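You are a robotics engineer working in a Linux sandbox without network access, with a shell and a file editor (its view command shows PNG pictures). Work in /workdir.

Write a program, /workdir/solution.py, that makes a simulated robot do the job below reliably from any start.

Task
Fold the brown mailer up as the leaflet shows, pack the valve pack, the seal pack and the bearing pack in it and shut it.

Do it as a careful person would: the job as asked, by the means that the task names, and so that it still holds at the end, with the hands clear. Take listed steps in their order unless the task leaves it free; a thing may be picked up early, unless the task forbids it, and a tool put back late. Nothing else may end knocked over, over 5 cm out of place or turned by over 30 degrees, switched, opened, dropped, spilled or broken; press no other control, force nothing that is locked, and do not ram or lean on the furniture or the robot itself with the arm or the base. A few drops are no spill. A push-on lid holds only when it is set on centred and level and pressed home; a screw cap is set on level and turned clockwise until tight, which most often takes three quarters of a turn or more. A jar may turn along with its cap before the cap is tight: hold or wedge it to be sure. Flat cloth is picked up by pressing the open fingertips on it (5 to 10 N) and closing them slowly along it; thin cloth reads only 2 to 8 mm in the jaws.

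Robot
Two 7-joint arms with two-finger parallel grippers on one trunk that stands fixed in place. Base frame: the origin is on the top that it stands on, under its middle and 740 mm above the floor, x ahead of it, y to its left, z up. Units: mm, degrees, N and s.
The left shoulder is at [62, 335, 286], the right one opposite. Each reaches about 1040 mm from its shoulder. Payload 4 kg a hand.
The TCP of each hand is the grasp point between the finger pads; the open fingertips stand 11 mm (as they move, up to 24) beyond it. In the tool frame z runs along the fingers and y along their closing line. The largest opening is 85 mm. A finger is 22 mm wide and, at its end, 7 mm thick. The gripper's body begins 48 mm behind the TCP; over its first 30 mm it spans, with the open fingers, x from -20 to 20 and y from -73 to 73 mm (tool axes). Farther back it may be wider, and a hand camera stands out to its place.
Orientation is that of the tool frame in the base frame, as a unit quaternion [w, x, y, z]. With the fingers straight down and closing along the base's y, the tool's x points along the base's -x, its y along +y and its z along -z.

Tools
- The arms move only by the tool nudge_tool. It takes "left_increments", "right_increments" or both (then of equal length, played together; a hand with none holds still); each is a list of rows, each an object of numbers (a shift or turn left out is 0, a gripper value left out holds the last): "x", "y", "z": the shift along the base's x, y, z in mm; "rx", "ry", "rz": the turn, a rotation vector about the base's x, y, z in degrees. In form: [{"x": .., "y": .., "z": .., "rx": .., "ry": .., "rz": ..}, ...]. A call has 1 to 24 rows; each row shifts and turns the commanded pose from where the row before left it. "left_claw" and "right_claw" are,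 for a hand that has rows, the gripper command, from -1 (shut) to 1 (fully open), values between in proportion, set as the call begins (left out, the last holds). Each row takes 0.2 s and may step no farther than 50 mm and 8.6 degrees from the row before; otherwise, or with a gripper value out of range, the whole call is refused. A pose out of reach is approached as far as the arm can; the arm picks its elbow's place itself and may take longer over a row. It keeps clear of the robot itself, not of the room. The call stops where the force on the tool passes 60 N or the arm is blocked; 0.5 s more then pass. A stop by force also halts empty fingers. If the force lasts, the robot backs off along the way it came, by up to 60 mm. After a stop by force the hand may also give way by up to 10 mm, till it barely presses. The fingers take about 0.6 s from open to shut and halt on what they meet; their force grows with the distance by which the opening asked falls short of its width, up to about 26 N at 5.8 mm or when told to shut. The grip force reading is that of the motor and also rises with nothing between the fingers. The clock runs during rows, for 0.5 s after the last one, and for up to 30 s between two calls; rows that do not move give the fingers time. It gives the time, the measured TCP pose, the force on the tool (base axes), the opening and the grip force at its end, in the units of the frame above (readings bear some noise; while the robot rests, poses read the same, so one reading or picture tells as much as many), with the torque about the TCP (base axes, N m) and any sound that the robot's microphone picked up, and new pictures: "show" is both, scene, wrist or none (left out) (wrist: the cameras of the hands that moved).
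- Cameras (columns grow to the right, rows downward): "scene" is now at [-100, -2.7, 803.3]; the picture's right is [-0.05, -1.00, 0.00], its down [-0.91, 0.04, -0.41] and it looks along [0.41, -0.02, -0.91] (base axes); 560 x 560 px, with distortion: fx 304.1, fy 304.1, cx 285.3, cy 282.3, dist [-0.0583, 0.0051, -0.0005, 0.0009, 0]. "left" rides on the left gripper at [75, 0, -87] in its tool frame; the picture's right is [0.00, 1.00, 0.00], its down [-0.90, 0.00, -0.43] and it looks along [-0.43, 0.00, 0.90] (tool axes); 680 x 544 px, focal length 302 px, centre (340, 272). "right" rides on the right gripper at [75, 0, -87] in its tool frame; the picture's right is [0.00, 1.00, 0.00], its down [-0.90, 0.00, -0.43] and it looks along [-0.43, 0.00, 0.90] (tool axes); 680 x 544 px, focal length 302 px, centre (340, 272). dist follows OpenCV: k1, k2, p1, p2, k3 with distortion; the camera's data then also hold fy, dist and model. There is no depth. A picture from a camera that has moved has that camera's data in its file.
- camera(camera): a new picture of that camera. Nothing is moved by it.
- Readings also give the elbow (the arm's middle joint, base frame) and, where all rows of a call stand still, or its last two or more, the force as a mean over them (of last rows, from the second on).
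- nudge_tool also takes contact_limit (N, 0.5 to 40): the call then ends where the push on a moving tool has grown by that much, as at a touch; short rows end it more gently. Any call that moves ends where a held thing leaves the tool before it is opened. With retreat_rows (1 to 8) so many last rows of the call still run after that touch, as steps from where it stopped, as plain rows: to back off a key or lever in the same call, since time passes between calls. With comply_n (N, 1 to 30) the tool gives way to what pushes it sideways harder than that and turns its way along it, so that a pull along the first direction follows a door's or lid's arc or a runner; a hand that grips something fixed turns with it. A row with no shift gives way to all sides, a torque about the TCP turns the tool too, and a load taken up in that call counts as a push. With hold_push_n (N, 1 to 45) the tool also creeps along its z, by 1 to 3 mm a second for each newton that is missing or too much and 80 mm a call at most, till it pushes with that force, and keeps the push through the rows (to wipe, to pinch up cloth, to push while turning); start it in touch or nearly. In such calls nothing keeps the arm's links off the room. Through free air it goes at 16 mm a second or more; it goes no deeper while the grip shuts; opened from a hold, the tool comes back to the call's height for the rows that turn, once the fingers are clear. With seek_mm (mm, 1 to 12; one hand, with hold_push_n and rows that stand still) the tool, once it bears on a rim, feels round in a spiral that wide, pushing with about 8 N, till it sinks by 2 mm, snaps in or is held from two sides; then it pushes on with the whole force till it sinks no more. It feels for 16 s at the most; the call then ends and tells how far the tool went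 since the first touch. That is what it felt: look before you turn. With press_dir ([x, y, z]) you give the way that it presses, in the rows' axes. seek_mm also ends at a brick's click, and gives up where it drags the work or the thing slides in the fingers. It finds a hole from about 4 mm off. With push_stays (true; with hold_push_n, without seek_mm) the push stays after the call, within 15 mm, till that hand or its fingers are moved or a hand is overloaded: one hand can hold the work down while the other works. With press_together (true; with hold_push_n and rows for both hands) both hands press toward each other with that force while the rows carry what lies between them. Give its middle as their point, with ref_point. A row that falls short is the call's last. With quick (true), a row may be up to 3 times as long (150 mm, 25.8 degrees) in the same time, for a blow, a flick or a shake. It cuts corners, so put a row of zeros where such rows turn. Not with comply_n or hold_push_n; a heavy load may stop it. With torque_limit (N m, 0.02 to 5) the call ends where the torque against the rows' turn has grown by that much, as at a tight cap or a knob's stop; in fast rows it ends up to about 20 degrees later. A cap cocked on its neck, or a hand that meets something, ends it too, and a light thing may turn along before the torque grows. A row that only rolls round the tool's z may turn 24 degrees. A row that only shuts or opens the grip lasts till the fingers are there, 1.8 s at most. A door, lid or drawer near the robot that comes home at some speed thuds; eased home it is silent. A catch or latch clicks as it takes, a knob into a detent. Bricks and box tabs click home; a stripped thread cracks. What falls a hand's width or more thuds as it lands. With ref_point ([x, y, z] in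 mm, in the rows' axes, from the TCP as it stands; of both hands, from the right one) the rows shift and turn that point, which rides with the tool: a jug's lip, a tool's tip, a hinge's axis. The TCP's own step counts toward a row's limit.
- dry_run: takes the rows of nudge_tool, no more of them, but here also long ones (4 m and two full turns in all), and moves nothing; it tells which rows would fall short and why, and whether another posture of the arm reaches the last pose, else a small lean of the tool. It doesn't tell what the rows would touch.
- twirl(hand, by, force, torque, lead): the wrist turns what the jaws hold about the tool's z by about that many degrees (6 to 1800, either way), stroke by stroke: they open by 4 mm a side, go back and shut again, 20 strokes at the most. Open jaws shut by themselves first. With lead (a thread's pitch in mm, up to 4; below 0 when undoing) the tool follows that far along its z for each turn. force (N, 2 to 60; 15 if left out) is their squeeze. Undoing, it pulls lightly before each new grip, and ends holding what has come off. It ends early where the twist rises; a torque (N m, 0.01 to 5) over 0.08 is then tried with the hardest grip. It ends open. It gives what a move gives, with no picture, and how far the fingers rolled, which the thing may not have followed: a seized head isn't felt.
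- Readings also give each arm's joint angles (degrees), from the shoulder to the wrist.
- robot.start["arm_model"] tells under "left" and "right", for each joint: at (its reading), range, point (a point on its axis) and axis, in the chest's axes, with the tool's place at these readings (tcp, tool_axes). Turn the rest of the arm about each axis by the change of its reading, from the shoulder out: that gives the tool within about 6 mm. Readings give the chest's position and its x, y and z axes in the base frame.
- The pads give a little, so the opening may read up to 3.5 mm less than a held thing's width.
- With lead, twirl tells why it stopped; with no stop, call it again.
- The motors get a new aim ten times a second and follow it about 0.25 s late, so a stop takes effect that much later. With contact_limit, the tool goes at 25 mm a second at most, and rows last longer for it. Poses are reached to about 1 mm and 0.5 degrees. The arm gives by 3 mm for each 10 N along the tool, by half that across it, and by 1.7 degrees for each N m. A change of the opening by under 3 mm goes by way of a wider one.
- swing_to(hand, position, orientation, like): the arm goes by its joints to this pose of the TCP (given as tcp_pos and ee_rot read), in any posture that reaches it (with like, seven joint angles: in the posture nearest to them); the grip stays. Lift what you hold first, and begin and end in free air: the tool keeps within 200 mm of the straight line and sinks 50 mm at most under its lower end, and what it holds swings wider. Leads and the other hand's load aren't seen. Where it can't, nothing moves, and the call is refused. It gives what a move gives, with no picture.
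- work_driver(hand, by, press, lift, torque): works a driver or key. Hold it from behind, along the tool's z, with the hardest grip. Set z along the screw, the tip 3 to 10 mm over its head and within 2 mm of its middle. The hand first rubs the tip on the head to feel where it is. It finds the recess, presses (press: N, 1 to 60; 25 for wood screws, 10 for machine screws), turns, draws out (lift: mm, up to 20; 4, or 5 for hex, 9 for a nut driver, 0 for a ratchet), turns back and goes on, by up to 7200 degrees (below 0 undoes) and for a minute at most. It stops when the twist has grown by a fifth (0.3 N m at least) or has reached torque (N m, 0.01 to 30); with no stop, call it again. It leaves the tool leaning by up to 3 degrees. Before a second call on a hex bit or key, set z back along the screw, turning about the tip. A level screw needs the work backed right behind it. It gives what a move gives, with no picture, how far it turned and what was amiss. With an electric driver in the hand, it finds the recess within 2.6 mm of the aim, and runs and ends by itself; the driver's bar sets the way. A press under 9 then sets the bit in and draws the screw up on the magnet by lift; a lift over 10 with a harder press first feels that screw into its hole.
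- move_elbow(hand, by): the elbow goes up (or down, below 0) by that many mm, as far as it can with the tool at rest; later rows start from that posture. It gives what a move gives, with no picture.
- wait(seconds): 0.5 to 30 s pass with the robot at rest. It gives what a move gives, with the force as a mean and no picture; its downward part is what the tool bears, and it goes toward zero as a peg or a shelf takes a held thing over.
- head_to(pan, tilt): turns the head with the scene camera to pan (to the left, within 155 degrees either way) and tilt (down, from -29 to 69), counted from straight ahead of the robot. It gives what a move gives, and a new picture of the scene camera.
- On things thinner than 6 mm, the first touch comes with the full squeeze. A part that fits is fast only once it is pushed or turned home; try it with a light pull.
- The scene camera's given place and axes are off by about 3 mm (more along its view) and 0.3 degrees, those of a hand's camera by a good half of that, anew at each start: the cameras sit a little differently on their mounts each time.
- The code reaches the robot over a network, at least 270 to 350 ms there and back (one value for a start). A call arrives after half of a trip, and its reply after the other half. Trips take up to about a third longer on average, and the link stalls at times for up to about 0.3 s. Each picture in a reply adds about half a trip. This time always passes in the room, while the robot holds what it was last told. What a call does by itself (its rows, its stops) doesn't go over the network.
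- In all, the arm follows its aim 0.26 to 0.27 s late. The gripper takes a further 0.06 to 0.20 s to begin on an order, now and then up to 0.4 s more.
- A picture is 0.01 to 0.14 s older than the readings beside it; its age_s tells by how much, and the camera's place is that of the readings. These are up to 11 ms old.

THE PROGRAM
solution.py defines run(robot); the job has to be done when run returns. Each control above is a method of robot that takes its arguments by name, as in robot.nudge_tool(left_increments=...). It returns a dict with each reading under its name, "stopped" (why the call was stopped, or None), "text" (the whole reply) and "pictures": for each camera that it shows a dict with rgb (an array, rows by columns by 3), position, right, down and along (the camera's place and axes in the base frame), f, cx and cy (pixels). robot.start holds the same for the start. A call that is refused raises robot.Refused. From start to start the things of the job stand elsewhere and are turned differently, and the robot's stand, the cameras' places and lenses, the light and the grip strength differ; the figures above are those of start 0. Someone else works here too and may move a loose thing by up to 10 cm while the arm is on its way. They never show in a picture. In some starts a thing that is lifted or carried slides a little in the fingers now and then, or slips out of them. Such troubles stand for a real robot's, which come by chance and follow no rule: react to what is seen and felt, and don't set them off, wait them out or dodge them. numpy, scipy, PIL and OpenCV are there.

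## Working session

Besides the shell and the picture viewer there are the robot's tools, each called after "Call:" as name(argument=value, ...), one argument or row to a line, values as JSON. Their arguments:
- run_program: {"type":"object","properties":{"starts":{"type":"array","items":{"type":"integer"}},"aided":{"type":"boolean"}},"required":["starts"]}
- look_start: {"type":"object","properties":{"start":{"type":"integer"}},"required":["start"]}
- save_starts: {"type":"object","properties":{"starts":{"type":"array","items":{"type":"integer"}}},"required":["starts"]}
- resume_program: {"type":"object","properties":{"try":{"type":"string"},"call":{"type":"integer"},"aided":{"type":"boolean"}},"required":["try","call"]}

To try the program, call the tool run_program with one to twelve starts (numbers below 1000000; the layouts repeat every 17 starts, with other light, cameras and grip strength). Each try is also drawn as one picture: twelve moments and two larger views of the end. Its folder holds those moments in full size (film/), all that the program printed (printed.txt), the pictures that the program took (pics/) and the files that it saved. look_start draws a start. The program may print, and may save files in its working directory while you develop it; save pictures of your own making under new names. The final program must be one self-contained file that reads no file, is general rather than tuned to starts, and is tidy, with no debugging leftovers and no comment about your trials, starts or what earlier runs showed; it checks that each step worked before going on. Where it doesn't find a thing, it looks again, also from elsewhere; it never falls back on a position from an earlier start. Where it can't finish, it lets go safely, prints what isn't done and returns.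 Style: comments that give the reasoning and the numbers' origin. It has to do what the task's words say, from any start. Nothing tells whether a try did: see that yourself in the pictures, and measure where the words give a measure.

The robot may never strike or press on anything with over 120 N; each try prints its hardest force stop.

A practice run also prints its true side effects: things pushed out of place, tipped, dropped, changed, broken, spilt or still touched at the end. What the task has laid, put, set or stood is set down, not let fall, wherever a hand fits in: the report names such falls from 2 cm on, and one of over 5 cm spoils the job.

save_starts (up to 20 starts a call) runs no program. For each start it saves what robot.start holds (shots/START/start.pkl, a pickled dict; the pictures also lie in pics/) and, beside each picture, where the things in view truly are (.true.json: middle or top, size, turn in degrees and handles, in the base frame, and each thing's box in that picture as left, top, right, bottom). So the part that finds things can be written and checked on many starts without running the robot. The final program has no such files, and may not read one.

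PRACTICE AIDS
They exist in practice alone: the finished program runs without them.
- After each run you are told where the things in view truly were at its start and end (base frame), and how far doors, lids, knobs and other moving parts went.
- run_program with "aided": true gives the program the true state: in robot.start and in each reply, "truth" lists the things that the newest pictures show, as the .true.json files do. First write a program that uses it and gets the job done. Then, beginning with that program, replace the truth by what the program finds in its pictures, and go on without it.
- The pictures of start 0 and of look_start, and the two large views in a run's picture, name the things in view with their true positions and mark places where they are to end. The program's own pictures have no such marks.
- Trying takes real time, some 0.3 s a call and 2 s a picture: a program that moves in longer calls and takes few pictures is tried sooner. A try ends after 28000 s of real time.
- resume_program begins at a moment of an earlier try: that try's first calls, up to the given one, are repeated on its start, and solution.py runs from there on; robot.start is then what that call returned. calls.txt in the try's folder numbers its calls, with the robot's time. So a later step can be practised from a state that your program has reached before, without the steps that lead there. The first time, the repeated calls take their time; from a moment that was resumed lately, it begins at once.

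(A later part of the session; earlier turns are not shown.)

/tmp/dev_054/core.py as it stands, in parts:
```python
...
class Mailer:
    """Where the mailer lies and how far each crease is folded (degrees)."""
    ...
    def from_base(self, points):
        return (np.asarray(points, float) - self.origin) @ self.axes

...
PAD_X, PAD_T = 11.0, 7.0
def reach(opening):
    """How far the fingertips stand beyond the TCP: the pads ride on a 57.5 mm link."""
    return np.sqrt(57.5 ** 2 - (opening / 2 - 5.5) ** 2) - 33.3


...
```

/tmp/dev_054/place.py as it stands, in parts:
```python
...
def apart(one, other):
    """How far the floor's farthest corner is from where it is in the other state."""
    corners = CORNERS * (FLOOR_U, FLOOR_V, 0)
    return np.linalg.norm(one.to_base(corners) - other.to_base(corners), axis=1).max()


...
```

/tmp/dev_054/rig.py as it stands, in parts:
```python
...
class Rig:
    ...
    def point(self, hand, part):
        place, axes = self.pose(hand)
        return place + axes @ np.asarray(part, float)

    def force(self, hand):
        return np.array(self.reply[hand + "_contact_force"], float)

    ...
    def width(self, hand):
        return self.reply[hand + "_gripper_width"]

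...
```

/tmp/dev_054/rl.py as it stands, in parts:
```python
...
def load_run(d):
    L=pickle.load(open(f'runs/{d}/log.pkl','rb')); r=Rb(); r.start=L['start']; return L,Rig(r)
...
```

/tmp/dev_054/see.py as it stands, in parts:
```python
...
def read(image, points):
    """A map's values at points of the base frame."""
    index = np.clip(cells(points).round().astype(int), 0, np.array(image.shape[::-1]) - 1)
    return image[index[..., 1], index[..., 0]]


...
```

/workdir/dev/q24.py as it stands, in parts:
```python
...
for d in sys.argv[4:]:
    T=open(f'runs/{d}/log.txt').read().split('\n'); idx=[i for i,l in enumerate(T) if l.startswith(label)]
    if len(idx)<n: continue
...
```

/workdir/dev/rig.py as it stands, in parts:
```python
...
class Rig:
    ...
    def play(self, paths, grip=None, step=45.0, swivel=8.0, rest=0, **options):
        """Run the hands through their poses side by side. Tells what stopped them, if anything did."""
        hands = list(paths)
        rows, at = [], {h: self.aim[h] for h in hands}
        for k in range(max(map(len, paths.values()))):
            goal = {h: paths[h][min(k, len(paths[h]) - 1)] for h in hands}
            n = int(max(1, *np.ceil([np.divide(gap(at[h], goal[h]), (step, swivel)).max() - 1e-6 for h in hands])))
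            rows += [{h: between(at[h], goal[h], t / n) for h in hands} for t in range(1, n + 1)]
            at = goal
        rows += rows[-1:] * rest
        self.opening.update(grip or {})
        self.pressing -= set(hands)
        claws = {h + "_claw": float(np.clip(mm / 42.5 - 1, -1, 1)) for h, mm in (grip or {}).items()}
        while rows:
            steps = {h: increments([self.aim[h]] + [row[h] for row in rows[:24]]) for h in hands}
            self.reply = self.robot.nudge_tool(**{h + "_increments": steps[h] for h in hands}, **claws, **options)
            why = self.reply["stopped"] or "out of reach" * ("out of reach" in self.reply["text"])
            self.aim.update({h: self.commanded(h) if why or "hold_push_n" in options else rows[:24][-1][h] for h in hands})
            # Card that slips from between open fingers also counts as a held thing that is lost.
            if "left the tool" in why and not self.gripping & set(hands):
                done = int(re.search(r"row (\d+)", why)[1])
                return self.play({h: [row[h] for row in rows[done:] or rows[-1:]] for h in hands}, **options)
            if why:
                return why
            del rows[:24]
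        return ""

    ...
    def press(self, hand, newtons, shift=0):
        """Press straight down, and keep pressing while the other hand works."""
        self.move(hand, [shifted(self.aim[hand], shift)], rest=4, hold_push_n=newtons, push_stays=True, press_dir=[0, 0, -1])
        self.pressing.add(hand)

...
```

```bash
cd /workdir && sed -n '/^bend tuck_folding/,$p' runs/054_start56/log.txt | cut -c1-210 | head -90
```

```text
bend tuck_folding [438 893s]
    [439 898s] l[  0.  70. 264.] F[-0.3 -0.6  0.4] w38.2
    [440 899s] l[ 50.  38. 277.] F[ 0.2 -0.4  0.2] w62.0 r[-130.   35.  242.] F[-0.   0.1  0.4] w30.2
    [441 901s] l[146.  16. 231.] F[-0.5  1.2  0.4] w62.0 r[-86.  45. 343.] F[ 0.1  0.4 -0.4] w30.2
    [442 903s] l[132.  18. 109.] F[-0.1 -0.3 -0.6] w62.0 r[ 36.  68. 340.] F[ 0.3 -0.5  0.4] w30.2
    [443 904s] l[113.  16.  78.] F[-0.8 -1.1 -0.3] w62.0 r[ 42.  69. 312.] F[-0.4  0.2 -0.8] w30.2 right hand out of reach, approached as far as the arm can: row 2 (row 2: the arm would mee
    elbow [444 906s] left 53 -> 26 1.6s tool 0.5 
    [445 907s] r[ 43.  67. 266.] F[-0.3 -0.3  1. ] w30.2 l[113.  14.  79.] F[ 0.4  0.8 -0.4] w62.0
  way[445 907s] 21 right lean(-20,0,+u)@[ 43.  68. 264.] hold lean(31,-0,+u)@[110.  14.  61.]
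  look[448 908s] (304,236,65) shift 1 edges 507 stray 0.047 n2 cpu 1.7 w-=87~15 | err 1.6 t-:93/84 w-:87/97
    [449 912s] l[113.  14.  65.] F[-0.2  0.4 -0.1] w62.0
    [450 914s] l[115.  14.  57.] F[ 1.9  0.3 23.9] w67.6
  look[453 916s] (303,232,65) shift 5 edges 274 stray 0.059 n2 cpu 1.4 w-=87~15 | err 2.9 t-:93/84 w-:87/97
    [454 919s] r[ 61.  67. 217.] F[-0.3 -0.8  0.3] w30.2
    [455 921s] r[ 61.  67. 216.] F[-0.   0.5  0.2] w3.0
    [456 924s] r[ 61.  93. 194.] F[-3.2 -1.9 12.4] w3.0
    [457 927s] r[ 62.  73. 208.] F[-1.   1.2  1.5] w2.8
    [458 928s] r[ 48.  41. 239.] F[ 0.9 -0.5 -1.1] w37.8
  look[461 930s] (258,252,66) shift 51 edges 333 stray 0.036 n8 cpu 6.7 lid=6 tuck=37 w-=87~15 | err 1.6 lid:6/2 w-:87/97
    [462 940s] l[119. -38.  46.] F[-0.4  0.2  0.4] w62.0
    [463 943s] l[267. -74. 271.] F[ 0.5  0.3 -1.1] w62.0 r[  20. -217.  136.] F[-0.6 -0.1  0.4] w30.0
    [464 945s] r[ 32. -64.  81.] F[ 0.9 -0.1 -0.3] w30.0
  look[467 946s] (257,252,66) shift 1 edges 423 stray 0.033 n2 cpu 2.1 lid=4 tuck=37~3 w-=87~15 | err 2.3 t-:93/84 w-:87/97
    [468 951s] r[ 31. -66.  33.] F[ 0.   0.2 -0.4] w30.0
    [469 952s] r[ 31. -66.  33.] F[0.2 0.5 0.3] w2.7
drag [469 952s]
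    [470 954s] r[ 30. -66.  33.] F[ 0.2 -0.6  0.5] w2.7
    [471 955s] r[ 30. -64.  80.] F[-0.4  0.2  0.6] w38.0
  look[474 957s] (306,239,67) shift 3 edges 441 stray 0.036 n2 cpu 1.4 w-=87~15 | err 3.0 t-:93/84
bend tuck_folding [474 957s]
    [475 962s] r[  21. -135.  170.] F[ 0.2 -0.7  0.5] w29.9 l[175. -10. 135.] F[-1.2  0.3  0.1] w62.0
    elbow [476 964s] right 46 -> 43 1.2s tool 1.0 
    [477 966s] r[ -24. -142.  274.] F[-1.   0.3  0.2] w29.9 l[115.  13.  79.] F[-0.1 -0.5  0.8] w62.0
    elbow [478 967s] right 49 -> 29 1.5s tool 0.6 
    [479 969s] r[-35.  -4. 254.] F[ 0.3 -0.9  0. ] w29.9
    elbow [480 971s] right 98 -> 76 1.4s tool 0.5 
    [481 972s] r[-33.  18. 241.] F[-0.1 -0.5 -0.4] w29.9
    elbow [482 974s] right 120 -> 24 2.3s tool 0.3 
  way[482 974s] 22 right lean(-48,-30,+u)@[-32.  17. 240.] hold lean(31,-0,+u)@[110.  14.  61.]
  look[485 976s] (305,238,66) shift 1 edges 454 stray 0.032 n2 cpu 1.7 w-=87~15 | err 1.7 t-:92/84 w-:87/97
    [486 980s] l[112.  14.  66.] F[ 0.2 -0.2  0.3] w62.0
    [487 982s] l[114.  13.  58.] F[ 2.4  1.4 24.4] w67.2
  look[490 983s] (305,238,66) shift 0 edges 336 stray 0.034 n2 cpu 1.7 o+=93 w-=87~15 | err 7.3 t-:92/84 w-:87/97
    [491 987s] r[ -0.  41. 213.] F[ 0.4 -0.1  0.2] w29.9
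    [492 989s] r[ -0.  41. 213.] F[ 0.2 -0.4  0.3] w3.2
    [493 992s] r[  0.  88. 189.] F[-2.3 -0.8  4.8] w3.2
    [494 995s] r[  0.  66. 211.] F[1.4 0.1 3.6] w3.2
    [495 996s] r[-31.  37. 236.] F[ 0.   0.2 -0.4] w38.0
  look[498 997s] (300,235,67) shift 6 edges 337 stray 0.032 n4 cpu 3.0 lid=2 tuck=50 w-=87~15 | err 3.2 t-:93/84 w-:87/97
push_lid [498 997s]
    [499 1004s] l[119.  11.  47.] F[ 0.7  0.2 -0.2] w62.0
    [500 1007s] r[-67.  68. 277.] F[-0.3  0.4  0.2] w0.2 l[147.   9. 274.] F[-0.8 -0.9 -0.7] w62.0
    [501 1008s] r[-80. 119. 254.] F[-0.3  0.7  0.3] w0.2 l[127.  14. 103.] F[-0.3  0.5 -0.3] w62.0
    [502 1011s] r[-57. 112. 252.] F[-0.3  0.3  0.7] w0.2 l[113.  14.  79.] F[-0.6  0.2 -0.2] w62.0
    elbow [503 1012s] right 37 -> 32 1.3s tool 1.1 
    [504 1014s] r[-37. 107. 164.] F[ 1.3 -0.4  0.2] w0.2
    elbow [505 1015s] right 50 -> 50 1.2s tool 0.8 
  way[505 1015s] 21 right lean(-0,-0,-v)@[-35. 110. 164.] hold lean(31,-0,+u)@[110.  14.  61.]
  look[508 1017s] (299,233,67) shift 2 edges 305 stray 0.053 n2 cpu 2.0 lid=4 tuck=48 o+=90 o-=92 w-=87~15 | err 0.9 t-:93/84 lid:4/-0 w-:87/97
    [509 1021s] l[112.  14.  65.] F[ 0.2  0.4 -0.4] w62.0
    [510 1023s] l[113.  13.  59.] F[ 1.5  1.4 24.9] w67.7
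  look[513 1024s] (299,233,67) shift 0 edges 252 stray 0.020 n4 cpu 2.1 lid=1~3 tuck=42 w-=93~6 | err 7.1 tuck:42/47 t-:93/84
    [514 1036s] r[-34. -29. 110.] F[0.9 0.9 0.3] w0.2 stopped in row 17 (right hand): the force on the tool changed by as much as was asked; the commanded pose now 
    [515 1036s] r[-35. -28. 129.] F[0.6 1.4 0.1] w0.2
  look[518 1038s] (344,200,31) shift 129 edges 33 stray 0.145 n8 cpu 8.6 lid=52 w-=93~15 | err 136.4 tuck:41/54 t-:93/84 lid:52/4
stand_back [518 1038s]
    [519 1049s] l[ 62. 128.  47.] F[ 0.1  0.5 -0.1] w61.9
    [520 1053s] l[112. -21. 272.] F[ 0.2 -0.1  0.5] w61.9 r[-124. -245.  265.] F[1.1 0.4 0.6] w0.2
  look[523 1055s] (365,206,7) shift 68 edges 75 stray 0.153 n6 cpu 4.8 lid=55 w-=34 | err 185.9 tuck:40/53 t-:93/84 lid:55/-0 w-:34/97
shut [523 1055s]
    [524 1064s] l[113.  15.  80.] F[ 0.4 -0.2  0.5] w61.9 r[-29. -36. 178.] F[ 0.3 -1.5  0.7] w51.9
  way[524 1064s] 20 right lean(-0,-2,+u)@[-30. -37. 175.] hold lean(26,-0,+u)@[111.  14.  61.]
  look[527 1065s] (335,266,-28) shift 145 edges 119 stray 0.110 n6 cpu 5.5 front=90 lid=70 w-=-20~6 | err 231.2 tuck:40/62 t-:93/84 lid:70/-2 w-:-20/97
  !! Slip the mailer lies elsewhere [527 1065s]
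  look[530 1073s] (334,266,-28) shift 0 edges 139 stray 0.110 n2 cpu 1.1 w-=-20~9 | err 231.2 tuck:41/62 t-:93/84 lid:71/-2 w-:-20/97
push_lid 94 91 [530 1073s]
    [531 1081s] r[ 188. -283.  271.] F[-0.3 -0.1  0.1] w62.0 l[ -2. -18. 125.] F[0.6 0.9 0.6] w0.1
    [532 1084s] r[204.  70. 311.] F[-0.5  0.7  0.3] w62.0
    elbow [533 1086s] right 43 -> 21 1.5s tool 0.4 
    [534 1088s] r[113.  15.  81.] F[-0.3  0.1  0.1] w62.0
  way[534 1088s] 9 left lean(-0,-3,+u)@[  0. -17. 126.] hold lean(26,-0,+u)@[111.  14.  61.]
  look[537 1090s] (305,252,-20) shift 51 edges 48 stray 0.125 n4 cpu 6.1 back=86 o+=92 w-=-20~9 | err 222.2 t-:93/84 lid:71/-3 w-:-20/97 back:86/90
  !! Slip the mailer lies elsewhere [537 1090s]
  look[540 1098s] (305,250,-20) shift 1 edges 52 stray 0.124 n4 cpu 5.5 front=88~3 w-=-20~9 | err 221.4 t-:93/84 lid:72/-3 w-:-20/97 back:85/90
stand_back [540 1098s]
    [541 1108s] r[204. 100. 125.] F[ 0.6 -0.6 -1. ] w62.0 l[ 19.   8. 125.] F[0.  0.8 0. ] w0.1
    [542 1112s] r[ 172. -286.  271.] F[ 0.9 -0.   0.4] w62.0 l[140.  42. 266.] F[-0.1  0.3 -0.7] w0.1
  look[545 1113s] (314,278,-20) shift 30 edges 230 stray 0.169 n3 cpu 2.2 front=91 back=90 lid=76 w-=-20~9 | err 232.3 t-:93/84 lid:76/-0 w-:-20/97
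push_lid 94 91 [545 1113s]
    [546 1124s] r[ 26. -30. 118.] F[ 0.1 -0.6 -1.2] w0.0 l[146.  12. 237.] F[ 0.2  0.5 -0.1] w61.4
```

```bash
cd /workdir && grep -n '^def \|^[A-Z_]* *=\|^[A-Z_, ]* = ' dev/plans.py | cut -c1-150 && sed -n '/^def rim_holds/,/^def rehearsal/p' dev/plans.py
```

```text
12:CAMERAS = (-V, V, U, -U)
13:GRIP_JAWS = 30.0
15:FINGERTIP = np.array([(x, s * y, z) for y, z in ((7.5, 0), (13, -6)) for x in (-PAD_X, PAD_X) for s in (1, -1)])
18:def lean(out=0, back=0, camera=-V):
23:def put(point, axes, part=END):
28:def standing(point, axes):
33:def against(box, panel, flat, axes):
41:def fingers_first(pose, box, panel, within=38):
47:def backed_off(pose, cloud, way, margin, opening=0):
54:def clears(poses, opening, clouds, margin=3.0):
58:def above_table(poses, opening, least=7.0):
62:BITE, BITE_N = 8.0, 16.0
63:PRISED = (0, 2.5, 6, 11, 18, 26, 35, 45, 56, 67, 79, 91, 103, 115)
66:def prising(box, panel, edge, push, axes):
84:def holds(states, places):
99:def side_folds(s, outer, roll):
107:ENDS = {"front": (-V, FRONT_V, (30, -30, 65, -65)), "tuck": (V, TUCK_V, (0, 35, -35, 60, -60)),
111:def bent(panel, angle):
115:def prisings(box, panel):
127:def grips(states, panel, tilts=(0, 15, -15, 30, -30), jaws=GRIP_JAWS):
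142:def wall_pushes(box):
154:def sweeps(box, flap, angles, places, leans):
173:def ear_sweeps(box, name, s):
193:def wing_sweeps(box, s):
202:def ear_holds(box, s):
223:ROLL_JAWS = (44.0, 30.0, 18.0, 9.3)
225:BENDING, CLOSING = (0, 0.25, 0.5, 0.7, 0.87), (45, 38, 32, 27, 24, 22)
228:def rolls(box, s):
260:def tuck_holds(box):
266:RIM_W, RIM_JAWS = 66.7, 62.0
269:def rim_holds():
280:def lid_down(box):
285:def with_lid(box, down):
289:def lid_pushes(box, down, rest):
300:SHUT_JAWS, TUCK_TOUCH = 52.0, 37.0
303:def shuttings(box):
338:CREEP = 10
342:def side_holds(s, states):
346:def prising_up(box, panel):
355:EDGES = [((215, 61.7), -V), ((215, -61.7), V), ((WING_U, 210), -U), ((92.5, 283), -U), ((167.3, -96), -U), ((124, -126), V)]
358:def swung(box, pivot, angle):
364:def swinging(box, pivot, angle):
378:MIDDLE = np.array([0, 70.0, 0])
381:def towed(box, goal, bow=(0, 0), long_way=False):
393:CARRIED, LEFT_OFF, CARRY_JAWS = 80, (88, 96, 104, 112, 96, 80, 68), 72.0
394:TIP_UP, TIP_OVER = range(10, 101, 10), (107, 114, 121, 128, 135, 141)
395:TIP_BACK = (130, 120, 105, 90, 76, 62, 48, 36, 24, 12, 0)
398:def front_grips(box, states=()):
404:def tipping_states(box):
412:def tipping(box):
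419:def overfolding(box):
424:def ear_folding(box, ear):
431:ROLL_LEFT = 18
434:def outer_lifting(box, s):
445:UPRIGHT = {"front": 90, "back": 90}
448:def rolling(box, s):
458:def wing_folding(box, s):
462:def tuck_folding(box):
469:def lid_lowering(box, down=82, rest=45):
474:def shutting(box):
478:def rehearsal():
495:BERTHS = {"valve pack": (-58, 20), "seal pack": (57, -20), "bearing pack": (-1, 0)}
498:def berth(box, name, width):
505:def stowed(pack, box):
511:def grasps(pack):
523:def within(outer, pose):
def rim_holds():
    """The box pressed down by two fingertips on the outer edge of a side wall's top.

    From a lean of 26 degrees on, the block on the hand's back is out of the lid's way."""
    plans = []
    for s, v, out in itertools.product((1, -1), (14, -10), (26, 31)):
        pose = put((s * 103.5, v, RIM_W + 7 * sin(out)), lean(s * out, 0, s * U), (-PAD_X, 0, reach(RIM_JAWS)))
        plans.append(Plan([shifted(pose, 14 * W), shifted(pose, W)], RIM_JAWS, abs(out - 30) / 2 - v / 10, jaws=(RIM_JAWS,) * 2, newtons=32))
    return plans


def lid_down(box):
    """How far the lid is down from upright; the back wall's own lean counts too."""
    return box.folds["back"] + box.folds["lid"] - 90


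def with_lid(box, down):
    return box.folded({"lid": down + 90 - box.folds["back"]})


def lid_pushes(box, down, rest):
    """The lid pushed so far down by the shut fingers on its outside, and let up again to where it will rest."""
    angles = (lid_down(box) - 12, *np.linspace(lid_down(box), down, 9), (down + rest) / 2, rest - 12)
    plans = []
    for u, out, back, camera in itertools.product((0, 35, -35), (0, 14, -14), (0, 12), CAMERAS):
        poses = [against(with_lid(box, a), "lid", (u, LID_V - 24), lean(out, back * (1 - a / 45), camera)) for a in angles]
        if fingers_first(poses[1], box, "lid"):
            plans.append(Plan(poses, 0, abs(u) / 20 + abs(out) / 4))
    return plans


SHUT_JAWS, TUCK_TOUCH = 52.0, 37.0


def shuttings(box):
    """The half-shut lid with its corner between the open fingers: one presses the lid, the other bends the tuck flap in.

    The flap has to be past 103 degrees to get behind the front wall; the arm's give costs some 12
    more. It swings clear of that wall up to a lid angle of 60. Then the hand rocks back over the lid's finger."""
    lid, tuck = lid_down(box), box.folds["tuck"]
    way = [(lid - 8, tuck - 5), *zip(np.linspace(min(lid + 3, 58), np.clip(lid + 8, 53, 60), 6), np.linspace(tuck + 6, 120, 6)),
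           (63, 120), (70, 120)]
    half, tips = SHUT_JAWS / 2, reach(SHUT_JAWS)
    plans = []
    for u, out, most, camera in itertools.product((0, 30, -30), (0, 12, -12), (10, -2), (U, -U)):
        poses = []
        for lid, tuck in way:
            state = with_lid(box, lid).folded({"tuck": tuck})
            back = 90 - lid - np.degrees(np.arcsin(TUCK_TOUCH * sin(tuck) / SHUT_JAWS))
            axes = turn(U, -min(back, most)) @ lean(out, 0, camera)
            side = np.sign(axes[1, 1])
            ends = np.array([(x, -side * (half + y), tips) for x in (-PAD_X, PAD_X) for y in (0, PAD_T)])
            normal = state.panel("tuck")[0][:, 2]
            depth = ends @ axes.T @ normal
            point = state.on("tuck", (u, LID_V + TUCK_TOUCH, 0)) - (depth.max() - depth[::2].mean()) * normal
            poses.append(put(point, axes, ends[::2].mean(0)))
        for lid, from_corner, back in ((72, 48, -6), (76, 38, 6), (81, 34, 8), (86, 34, 6), (90, 34, 3), (93, 34, 2)):
            point = with_lid(box, lid).on("lid", (u, LID_V - from_corner, -PAD_X * sin(abs(out))))
            poses.append(put(point, turn(U, -back) @ lean(out, 0, camera), (0, side * half, tips)))
        cost = abs(u) / 12 + abs(out) / 2 + (10 - most) / 6
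        plans.append(Plan([shifted(poses[0], 15 * W), *poses], SHUT_JAWS, cost))
    return plans


# ------------------------------------------------------------------- steps
# A Step: the ways of doing it, the ways of holding the mailer meanwhile, and
# the folds that it should leave. A crease that was bent to some angle springs
# back by 0.45 of it and 3 degrees more, and by 8 less after 10 s there.

CREEP = 10
Step = collections.namedtuple("Step", "plans holds folds")


def side_holds(s, states):
    return holds(states, [(-45 * s, -10), (0, -10), (-70 * s, -10), (-45 * s, 20)])


def prising_up(box, panel):
    if panel == "front":
        holding = holds([box.folded({"front": 100})], [(u, v) for v in (35, 52) for u in (30, -30, 70, -70)])
    else:
        holding = side_holds(panel[1], [box.folded(side_folds(panel[1], 90, 135))])
    return Step(prisings(box, panel), holding, bent(panel, 58 if panel == "front" else 48))


# Straight stretches of the flat blank's edge on the +u side, each with the way to push it.
EDGES = [((215, 61.7), -V), ((215, -61.7), V), ((WING_U, 210), -U), ((92.5, 283), -U), ((167.3, -96), -U), ((124, -126), V)]


def swung(box, pivot, angle):
    """The mailer turned about one of its points."""
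    about = box.to_base((*pivot, 0))
    return box.moved(*(about + turn(W, angle) @ (box.origin - about))[:2], box.yaw + angle)


def swinging(box, pivot, angle):
    """The flat blank turned about a finger that presses it lightly, by another that pushes its edge."""
    states = [swung(box, pivot, a) for a in np.linspace(0, angle, 1 + abs(angle) // 5)]
    plans = []
    for (edge, push), s, tilt, side in itertools.product(EDGES, (1, -1), (0, 18, -18), (1, -1)):
        edge, push = np.array([s * edge[0], edge[1], 0]), push * (s, 1, 1)
        if np.cross(edge - (*pivot, 0), push)[2] * np.sign(angle) > 130:
            pose = standing(edge - PAD_X * push - 1.5 * W, turn(push, tilt) @ frame(-W, side * push))
            poses = [box.local(state.place(pose)) for state in states]
            clear = states[-1].place(shifted(pose, 15 * W - 8 * push))
            plans.append(Plan([shifted(pose, 15 * W - 8 * push), shifted(pose, -8 * push), *poses, box.local(clear)], 0, abs(tilt) / 6))
    return Step(plans, [hold._replace(newtons=10) for hold in holds([box], [pivot])], {})


MIDDLE = np.array([0, 70.0, 0])


def towed(box, goal, bow=(0, 0), long_way=False):
    """States on the way to the goal's place: the blank turns about its middle, which follows a bow."""
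    spin = wrap(goal.yaw - box.yaw)
    start = np.array([*box.to_base(MIDDLE)[:2], box.yaw])
    way = np.array([*(goal.to_base(MIDDLE)[:2] - start[:2]), spin - 360 * np.sign(spin) * long_way])
    count = max(1, (np.hypot(*way[:2]) + 2 * np.hypot(*bow)) / 25, abs(way[2]) / 5)
    places = [start + t * way + 4 * t * (1 - t) * np.array([*bow, 0]) for t in np.linspace(0, 1, int(np.ceil(count)) + 1)]
    return [box.moved(*((x, y) - turn(W, yaw)[:2] @ MIDDLE), yaw) for x, y, yaw in places]


# The front wall in hand is carried at 80 degrees. Before it is let go it is bent
# to 112 anew, so that it rests at about 58 for the next finger to get behind it.
CARRIED, LEFT_OFF, CARRY_JAWS = 80, (88, 96, 104, 112, 96, 80, 68), 72.0
TIP_UP, TIP_OVER = range(10, 101, 10), (107, 114, 121, 128, 135, 141)
TIP_BACK = (130, 120, 105, 90, 76, 62, 48, 36, 24, 12, 0)


def front_grips(box, states=()):
    """Grips on the front wall: the approach, the carrying pose, the poses of letting go, then those for these states."""
    carried = [box.folded({"front": a}) for a in (CARRIED, *LEFT_OFF)]
    return [plan._replace(opening=CARRY_JAWS) for plan in grips([*carried, *states], "front")]


def tipping_states(box):
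    """The floor tipped over the lid and laid back with the back wall standing.

    The front wall is opened out meanwhile, so that the hand that holds it need hardly turn."""
    angles = [(a, a) for a in (*TIP_UP, *TIP_OVER)] + [(a, max(a, 76)) for a in TIP_BACK]
    return [box.folded({"floor": a, "back": back, "front": CARRIED - 0.84 * a}) for a, back in angles]


def tipping(box):
    """The back wall carries too much card to be prised up, so the floor is bent up from it instead."""
    states = tipping_states(box)
    holding = holds(states[len(TIP_UP) - 3:len(TIP_UP)], [(u, v) for v in (115, 150) for u in (45, -45, 80, -80)])
    return Step(front_grips(box, states), [hold._replace(newtons=20) for hold in holding], {"back": 69})


def overfolding(box):
    holding = holds([box.folded({"front": 141})], [(u, v) for v in (15, 30) for u in (45, -45, 75, -75)])
    return Step(wall_pushes(box), holding, {"front": 80})


def ear_folding(box, ear):
    """The sweep also pushes the ear's wall a little farther up."""
    wall = PANELS[ear][0]
    holding = side_holds(ear[1], [box.folded({ear: a}) for a in (120, 150)])
    return Step(ear_sweeps(box, *ear), holding, {ear: 78, wall: max(box.folds[wall], min(box.folds[wall] + 4, 76))})


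ROLL_LEFT = 18


def outer_lifting(box, s):
    """The outer wall lifted by the inner one, which hangs on it.

    Wide jaws take in an inner wall that is up to 18 degrees flatter than the grip, and so the hand stays off the table."""
    outer = box.folds["outer", s]
    roll = max(box.folds["top", s] + box.folds["inner", s], 58 - outer)
    states = [box.folded(side_folds(s, max(a, outer), np.interp(a, (45, 96), (roll, ROLL_LEFT)))) for a in (*range(0, 97, 8), 80, 65, 50)]
    holding = side_holds(s, [box.folded(side_folds(s, 90, 135))])
    return Step(grips(states, ("inner", s), jaws=52.0), holding, side_folds(s, 47, 46))


UPRIGHT = {"front": 90, "back": 90}


def rolling(box, s):
    """The first side that is rolled locks both long walls upright; till then the other hand keeps them so."""
    if not box.rolled():
        holding = ear_holds(box, -s)
    else:
        holding = side_holds(s, [box.folded(side_folds(s, 90, a)) for a in (90, 135)])
    locked = UPRIGHT | {ear: 90 for ear in EARS if ear[1] == s} | side_folds(s, 90, 180)
    return Step(rolls(box.folded({"back": 92}), s), holding, locked)


def wing_folding(box, s):
    return Step(wing_sweeps(box, s), tuck_holds(box), {("wing", s): 86})


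def tuck_folding(box):
    """The hand that bends the tuck flap draws the lid back meanwhile, to have room to turn."""
    tucks, lids = (*range(10, 111, 10), 90, 70, 55), (*np.linspace(-2, -22, 11), -18, -14, -10)
    states = [box.folded({"tuck": max(tuck, box.folds["tuck"]), "lid": lid}) for tuck, lid in zip(tucks, lids)]
    return Step(grips([box, *states], "tuck", (0, 20, -20, 40, -40, 55, -55)), rim_holds(), {"tuck": 55, "lid": -5})


def lid_lowering(box, down=82, rest=45):
    """At 82 degrees the wings are in and the tuck flap is just over the front wall."""
    return Step(lid_pushes(box, down, rest), rim_holds(), {"lid": with_lid(box, rest).folds["lid"]})


def shutting(box):
    return Step(shuttings(box), rim_holds(), {"lid": with_lid(box, 91).folds["lid"], "tuck": 88})


def rehearsal():
```

```bash
cd /workdir && cat dev/q23.py; python3 dev/q23.py 054_start56:510 054_start56:515 
```

```text
# plain pictures of looks: RUN:call[:cams] ...
exec(open('/workdir/dev/rl.py').read())
ims=[]
for a in sys.argv[1:]:
    d,c,*cams=a.split(':'); L,rig=load_run(d); lk,eyes,views=views_of(d,L,rig,int(c)-3); T=Mailer(*lk['true'])
    for v in views:
        if not cams or v.camera[0] in cams[0]:
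            im=v.rgb
            if v.camera=='scene':
                x,y=np.clip(v.project(T.to_base((0,20,50))).astype(int),110,450); im=im[y-88:y+88,x-110:x+110]
            ims.append(cv2.resize(im,(680,544),interpolation=cv2.INTER_CUBIC))
sheet(ims,3,520,'pics/m.png')Traceback (most recent call last):
  File "/workdir/dev/q23.py", line 5, in <module>
    d,c,*cams=a.split(':'); L,rig=load_run(d); lk,eyes,views=views_of(d,L,rig,int(c)-3); T=Mailer(*lk['true'])
                                                             ~~~~~~~~^^^^^^^^^^^^^^^^^^
  File "<string>", line 9, in views_of
IndexError: list index out of range
```

View /workdir/pics/m.png

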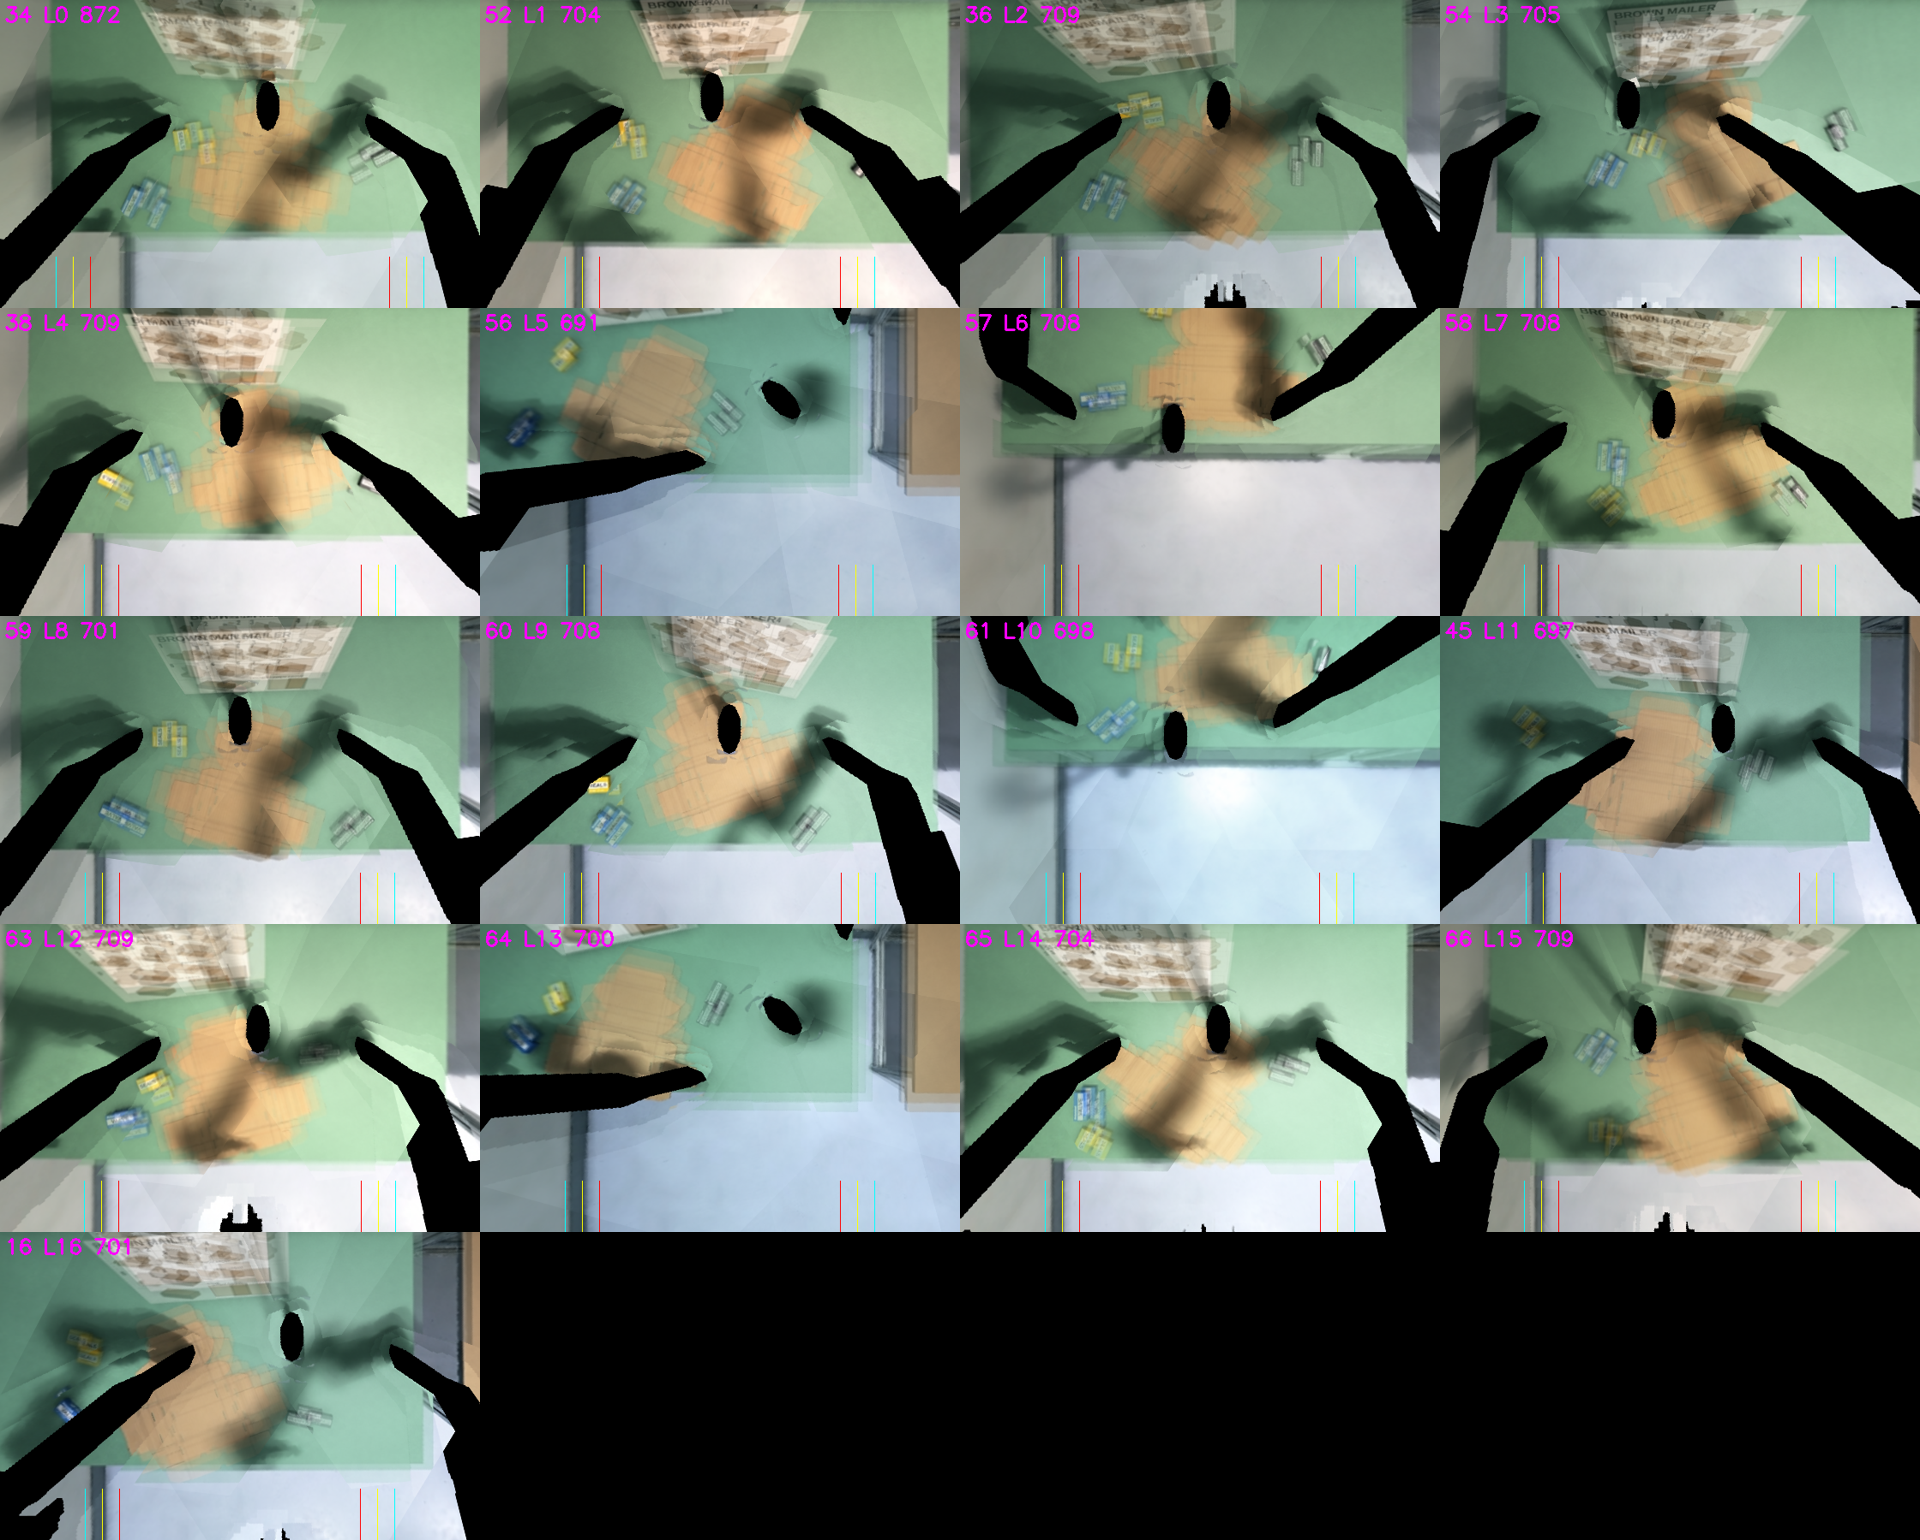

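```bash
cd /workdir && python3 dev/q23.py 054_start56:513 054_start56:518 && cat > dev/q30.py <<'E'
# rim holds: both hands at each call of the last steps, in the true box frame of the last look
exec(open('/workdir/dev/rl.py').read())
import re
for d in sys.argv[1:]:
    L,rig=load_run(d); T=open(f'runs/{d}/log.txt').read(); print('==',d)
    acts=[(int(c),n) for n,c in re.findall(r'^(\w[^\[\n]*) \[(\d+) ',T,re.M)]
    for (c0,n),(c1,_) in zip(acts,acts[1:]+[(9999,'')]):
        if not re.match('bend tuck|push_lid|shut',n): continue
        R=[x for x in L['replies'] if c0<x[0]<=c1]; P=[x for x in R if x[2].get('push_stays')]
        lks=[l for l in L['looks'] if c0<l['call']<c1]
        if not P: print('  ',n,'same hold'); 
        h=P[0][2].get('left_increments') and 'left' or 'right' if P else h
        B=[Mailer(*l['true']) for l in lks]; b=B[1] if len(B)>2 else B[0]
        start=P[-1][0] if P else lks[0]['call']; out=[]
        for c,m,k,x in R:
            if c>=start and m=='nudge_tool' and (c==start or h+'_increments' not in k):
                rig.reply=x; out.append(f"{(rig.force(h)@b.axes).round().astype(int).tolist()}")
                if c==start: e=b.from_base(rig.point(h,(-PAD_X,0,reach(62)))).round(1); w=rig.width(h)
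        print('  ',n[:9],h[0],len(P),e,w,' '.join(out[:7]).replace(', ',','),'moved',round(apart(b,B[-1])),'tilt?' )
E
python3 dev/q30.py 054_start{52,56,57,58,59,60,61,63,64,65,66} 2>&1 | sed 's/ tilt?//'
```

```text
== 054_start52
   bend tuck r 1 [-104.3   10.7   66.7] 63.6 [-3,1,33] [-2,1,33] [-3,2,33] [-3,2,32] [-2,1,32] [-3,2,31] moved 0
   push_lid same hold
   push_lid r 0 [-104.2   12.5   66.5] 63.5 [-1,1,31] [-1,1,31] [-1,1,30] [-2,2,33] moved 4
   shut same hold
   shut r 0 [-104.9   13.2   66.2] 64.0 [-2,3,32] [-1,2,32] [-3,2,32] [-3,3,32] [-3,1,31] moved 2
   shut same hold
   shut r 0 [-106.2   11.8   65.6] 64.0 [-3,2,31] [-2,2,31] [-3,2,30] [-3,2,31] [-3,4,32] [-2,2,32] moved 2
== 054_start56
   bend tuck l 1 [112.5  13.9  62.9] 67.6 [2,0,24] [0,-1,-1] [-1,0,0] [1,0,0] [1,0,0] [0,0,0] [0,0,-1] moved 52
   bend tuck l 1 [111.5  14.1  64.2] 67.2 [2,1,24] [1,1,0] [0,0,1] [1,0,0] [0,0,1] [0,0,-1] moved 3
   push_lid l 1 [111.2  12.5  64.4] 67.7 [1,1,25] [0,0,0] [0,1,0] moved 111
   shut same hold
   shut l 0 [ 76.2 -87.5  84.7] 61.9 [0,0,0] moved 0
   push_lid 94 91 same hold
   push_lid  l 0 [ 21.8  32.5 130.6] 0.1 [-1,0,0] moved 0
   push_lid 94 91 same hold
   push_lid  l 0 [-51.1 -45.6  85.1] 61.4 [-1,0,-1] moved 0
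   push_lid 94 91 same hold
   push_lid  l 0 [  6.5  24.7 136.6] 0.0 [0,-1,0] moved 0
   push_lid 94 91 same hold
   push_lid  l 0 [14.  31.8 86.4] 62.4 [-1,-1,5] moved 0
   push_lid 94 91 same hold
   push_lid  l 0 [  8.  -25.6 105.5] 0.0 [0,1,1] moved 0
   push_lid 94 91 same hold
Traceback (most recent call last):
  File "/workdir/dev/q30.py", line 13, in <module>
    B=[Mailer(*l['true']) for l in lks]; b=B[1] if len(B)>2 else B[0]
                                                                 ~^^^
IndexError: list index out of range
```

View /workdir/pics/m.png

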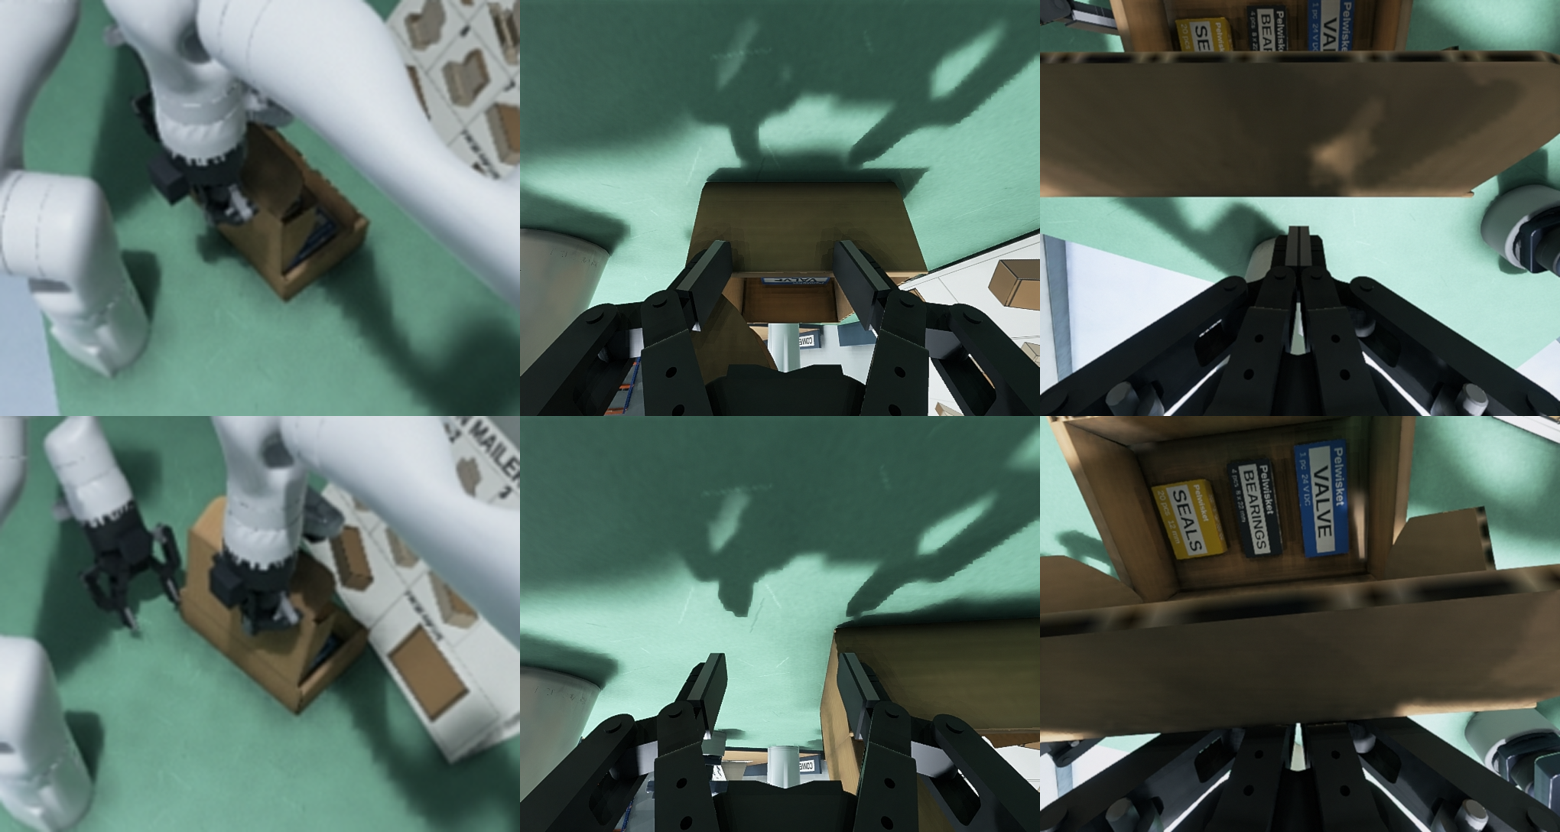

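```bash
cd /workdir && cat > dev/q30.py <<'E'
# rim holds: both hands at each call of the last steps, in the true box frame of the last look
exec(open('/workdir/dev/rl.py').read())
import re
for d in sys.argv[1:]:
    L,rig=load_run(d); T=open(f'runs/{d}/log.txt').read(); print('==',d)
    acts=[(int(c),n) for n,c in re.findall(r'^(\w[^\[\n]*) \[(\d+) ',T,re.M)]
    for (c0,n),(c1,_) in zip(acts,acts[1:]+[(9999,'')]):
        if not re.match('bend tuck|push_lid$|shut',n): continue
        R=[x for x in L['replies'] if c0<x[0]<=c1]; P=[x for x in R if x[2].get('push_stays')]
        lks=[l for l in L['looks'] if c0<l['call']<c1]
        if not lks: continue
        if P: h='left' if P[0][2].get('left_increments') else 'right'
        B=[Mailer(*l['true']) for l in lks]; b=B[1] if len(B)>2 else B[0]; pre=''
        if P:
            rig.reply=[x for x in R if x[0]==P[0][0]-1][0][3]; l0=[l for l in lks if l['call']<P[0][0]][-1]
            p=rig.point(h,(-PAD_X,0,reach(62))); pre=f"pre true {Mailer(*l0['true']).from_base(p).round(1)} seen {Mailer(*l0['fit']).from_base(p)[0]:.1f} floor{l0['floor']:d} slid {apart(Mailer(*l0['true']),b):.0f}"
        start=P[-1][0] if P else lks[0]['call']; out=[]; e=None
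        for c,m,k,x in R:
            if c>=start and m=='nudge_tool' and (c==start or h+'_increments' not in k):
                rig.reply=x; out.append(f"{rig.force(h)[2]:.0f}")
                if e is None: e=b.from_base(rig.point(h,(-PAD_X,0,reach(62)))).round(1); w=rig.width(h)
        print('  ',n[:9],h[0],len(P),pre,e,w,' '.join(out[:7]),'moved',round(apart(b,B[-1])))
E
python3 dev/q30.py 054_start{52,56,57,58,59,60,61,63,64,65,66} 053_start{34,36,38,45} 2>&1
```

```text
== 054_start52
   bend tuck r 1 pre true [-105.7   11.6   70.9] seen -104.0 floor1 slid 0 [-104.3   10.7   66.7] 63.6 33 33 33 32 32 31 moved 0
   push_lid r 0  [-104.2   12.5   66.5] 63.5 31 31 30 33 moved 4
   shut r 0  [-104.9   13.2   66.2] 64.0 32 32 32 32 31 moved 2
   shut r 0  [-106.2   11.8   65.6] 64.0 31 31 30 31 32 32 moved 2
== 054_start56
   bend tuck l 1 pre true [104.8  14.5  71. ] seen 103.9 floor1 slid 6 [112.5  13.9  62.9] 67.6 24 -1 0 0 0 0 -1 moved 52
   bend tuck l 1 pre true [103.1  14.3  71.6] seen 102.6 floor1 slid 6 [111.5  14.1  64.2] 67.2 24 -0 1 0 1 -1 moved 3
   push_lid l 1 pre true [102.5  13.7  70.5] seen 102.1 floor1 slid 7 [111.2  12.5  64.4] 67.7 25 -0 -0 moved 111
   shut l 0  [ 76.2 -87.5  84.7] 61.9 0 moved 0
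== 054_start57
   bend tuck r 1 pre true [-105.4   13.6   69.6] seen -103.9 floor1 slid 0 [-104.5   13.5   67.2] 63.6 31 31 31 31 31 31 moved 0
   push_lid r 0  [-104.4   13.4   66.7] 63.6 31 30 30 31 moved 0
   shut r 0  [-104.6   12.8   66.5] 63.6 30 30 30 30 31 30 moved 0
== 054_start58
   bend tuck r 1 pre true [-104.    -7.8   71.4] seen -102.7 floor1 slid 0 [-102.9   -8.2   67.2] 64.8 33 32 31 30 32 30 moved 0
   push_lid r 0  [-105.    -8.8   65.2] 65.3 29 32 31 moved 0
   shut r 0  [-105.7   -8.5   65. ] 65.6 32 32 30 30 31 32 moved 0
== 054_start59
   bend tuck r 1 pre true [-101.4   11.7   70.3] seen -103.3 floor1 slid 0 [-100.1   11.    68.7] 64.4 31 32 31 30 30 31 moved 1
   push_lid r 0  [-100.9   10.9   68.4] 64.4 32 30 31 30 moved 0
   shut r 0  [-100.8   11.    68.2] 64.4 30 30 32 32 32 32 31 moved 3
== 054_start60
   bend tuck r 1 pre true [-100.8   14.2   71.6] seen -102.9 floor1 slid 0 [-100.1   14.1   67.2] 67.3 30 32 33 32 31 31 moved 0
   push_lid r 0  [-101.4   13.8   66.2] 68.0 31 31 32 32 moved 1
   shut r 0  [-101.5   14.    65.3] 68.7 30 30 30 31 31 30 moved 1
== 054_start61
   bend tuck l 1 pre true [103.3  14.1  72. ] seen 102.4 floor1 slid 0 [102.8  13.7  66.4] 67.2 30 30 30 32 30 33 moved 4
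   push_lid l 0  [105.5  14.4  63.8] 67.8 33 30 30 32 moved 1
   shut l 0  [106.1  14.7  61.9] 68.1 32 32 30 -0 0 0 moved 12
== 054_start63
   bend tuck r 1 pre true [-103.6   14.8   71.4] seen -104.1 floor1 slid 0 [-102.2   15.2   66.6] 64.8 33 32 31 30 30 30 moved 1
   push_lid r 0  [-103.1   15.    66.4] 64.8 31 30 31 34 moved 0
   shut r 0  [-103.    15.7   66.1] 65.1 34 32 33 34 33 moved 1
== 054_start64
   bend tuck l 1 pre true [102.3  13.8  70.9] seen 102.3 floor1 slid 0 [104.3  13.2  65.9] 64.7 28 29 30 -0 2 moved 6
   bend tuck l 0  None 64.7  moved 0
   bend tuck l 1 pre true [103.3  13.2  71.6] seen 103.2 floor1 slid 0 [103.7  13.4  67.6] 64.0 31 33 33 30 30 31 moved 0
   push_lid l 0  [104.2  13.1  66.5] 64.1 30 31 31 moved 1
   shut l 0  [105.8  13.8  64.8] 65.0 31 29 33 30 1 0 -0 moved 8
== 054_start65
   bend tuck l 1 pre true [103.   12.6  71.8] seen 102.9 floor1 slid 0 [103.1  12.5  66.9] 64.3 33 32 32 32 32 30 moved 1
   push_lid l 0  [104.2  12.3  65.6] 64.3 31 31 31 31 moved 4
   shut l 0  [107.   11.2  63. ] 64.6 32 30 -0 -0 1 moved 28
   shut l 1 pre true [104.7  12.7  71.4] seen 104.5 floor1 slid 0 [103.3  13.7  66.8] 63.6 33 32 32 31 31 moved 0
== 054_start66
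   bend tuck r 1 pre true [-103.5   14.6   70. ] seen -104.0 floor1 slid 0 [-101.6   14.    66.7] 66.3 33 32 32 31 32 31 moved 0
   push_lid r 0  [-101.3   14.    66.6] 66.3 31 31 31 30 moved 0
   shut r 0  [-101.2   13.7   66.5] 66.3 31 30 30 31 30 moved 1
== 053_start34
   bend tuck r 1 pre true [-104.2   13.3   71.1] seen -102.9 floor1 slid 0 [-103.2   13.4   66.4] 65.5 30 30 30 32 32 30 moved 1
   push_lid r 0  [-105.    13.8   65.1] 65.2 30 31 30 31 moved 1
   shut r 0  [-107.2   13.3   62.6] 66.0 31 32 30 0 -0 0 moved 24
== 053_start36
   bend tuck r 1 pre true [-104.9   12.    72.2] seen -103.3 floor1 slid 0 [-103.7   12.8   66.7] 64.9 32 32 30 31 31 30 moved 3
   push_lid r 0  [-104.6   14.5   66.3] 64.4 30 31 31 32 moved 2
   shut r 0  [-105.1   12.6   65.9] 64.8 31 30 31 34 31 30 moved 2
   shut r 0  [-105.3   14.    65.4] 64.8 31 31 31 30 31 31 moved 1
== 053_start38
   bend tuck r 1 pre true [-104.3   11.2   72.5] seen -102.9 floor1 slid 0 [-103.1   10.7   66.9] 64.9 31 31 31 31 32 31 moved 4
   push_lid r 0  [-104.9   11.5   65.4] 65.2 31 30 31 31 moved 1
   shut r 0  [-107.2   12.5   62.8] 66.0 31 1 0 -0 0 moved 25
   shut r 1 pre true [-103.4  -12.2   70.9] seen -103.5 floor1 slid 0 [-102.8  -12.6   67.2] 64.8 31 31 31 30 31 30 moved 1
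== 053_start45
   bend tuck r 1 pre true [-101.3   12.9   71.2] seen -102.7 floor1 slid 0 [-101.    12.8   67.6] 64.8 30 30 30 31 32 32 moved 1
   push_lid r 0  [-101.8   12.4   67.4] 64.1 31 29 31 30 moved 1
   shut r 0  [-101.8   13.2   67. ] 64.1 31 30 31 31 30 moved 1
```

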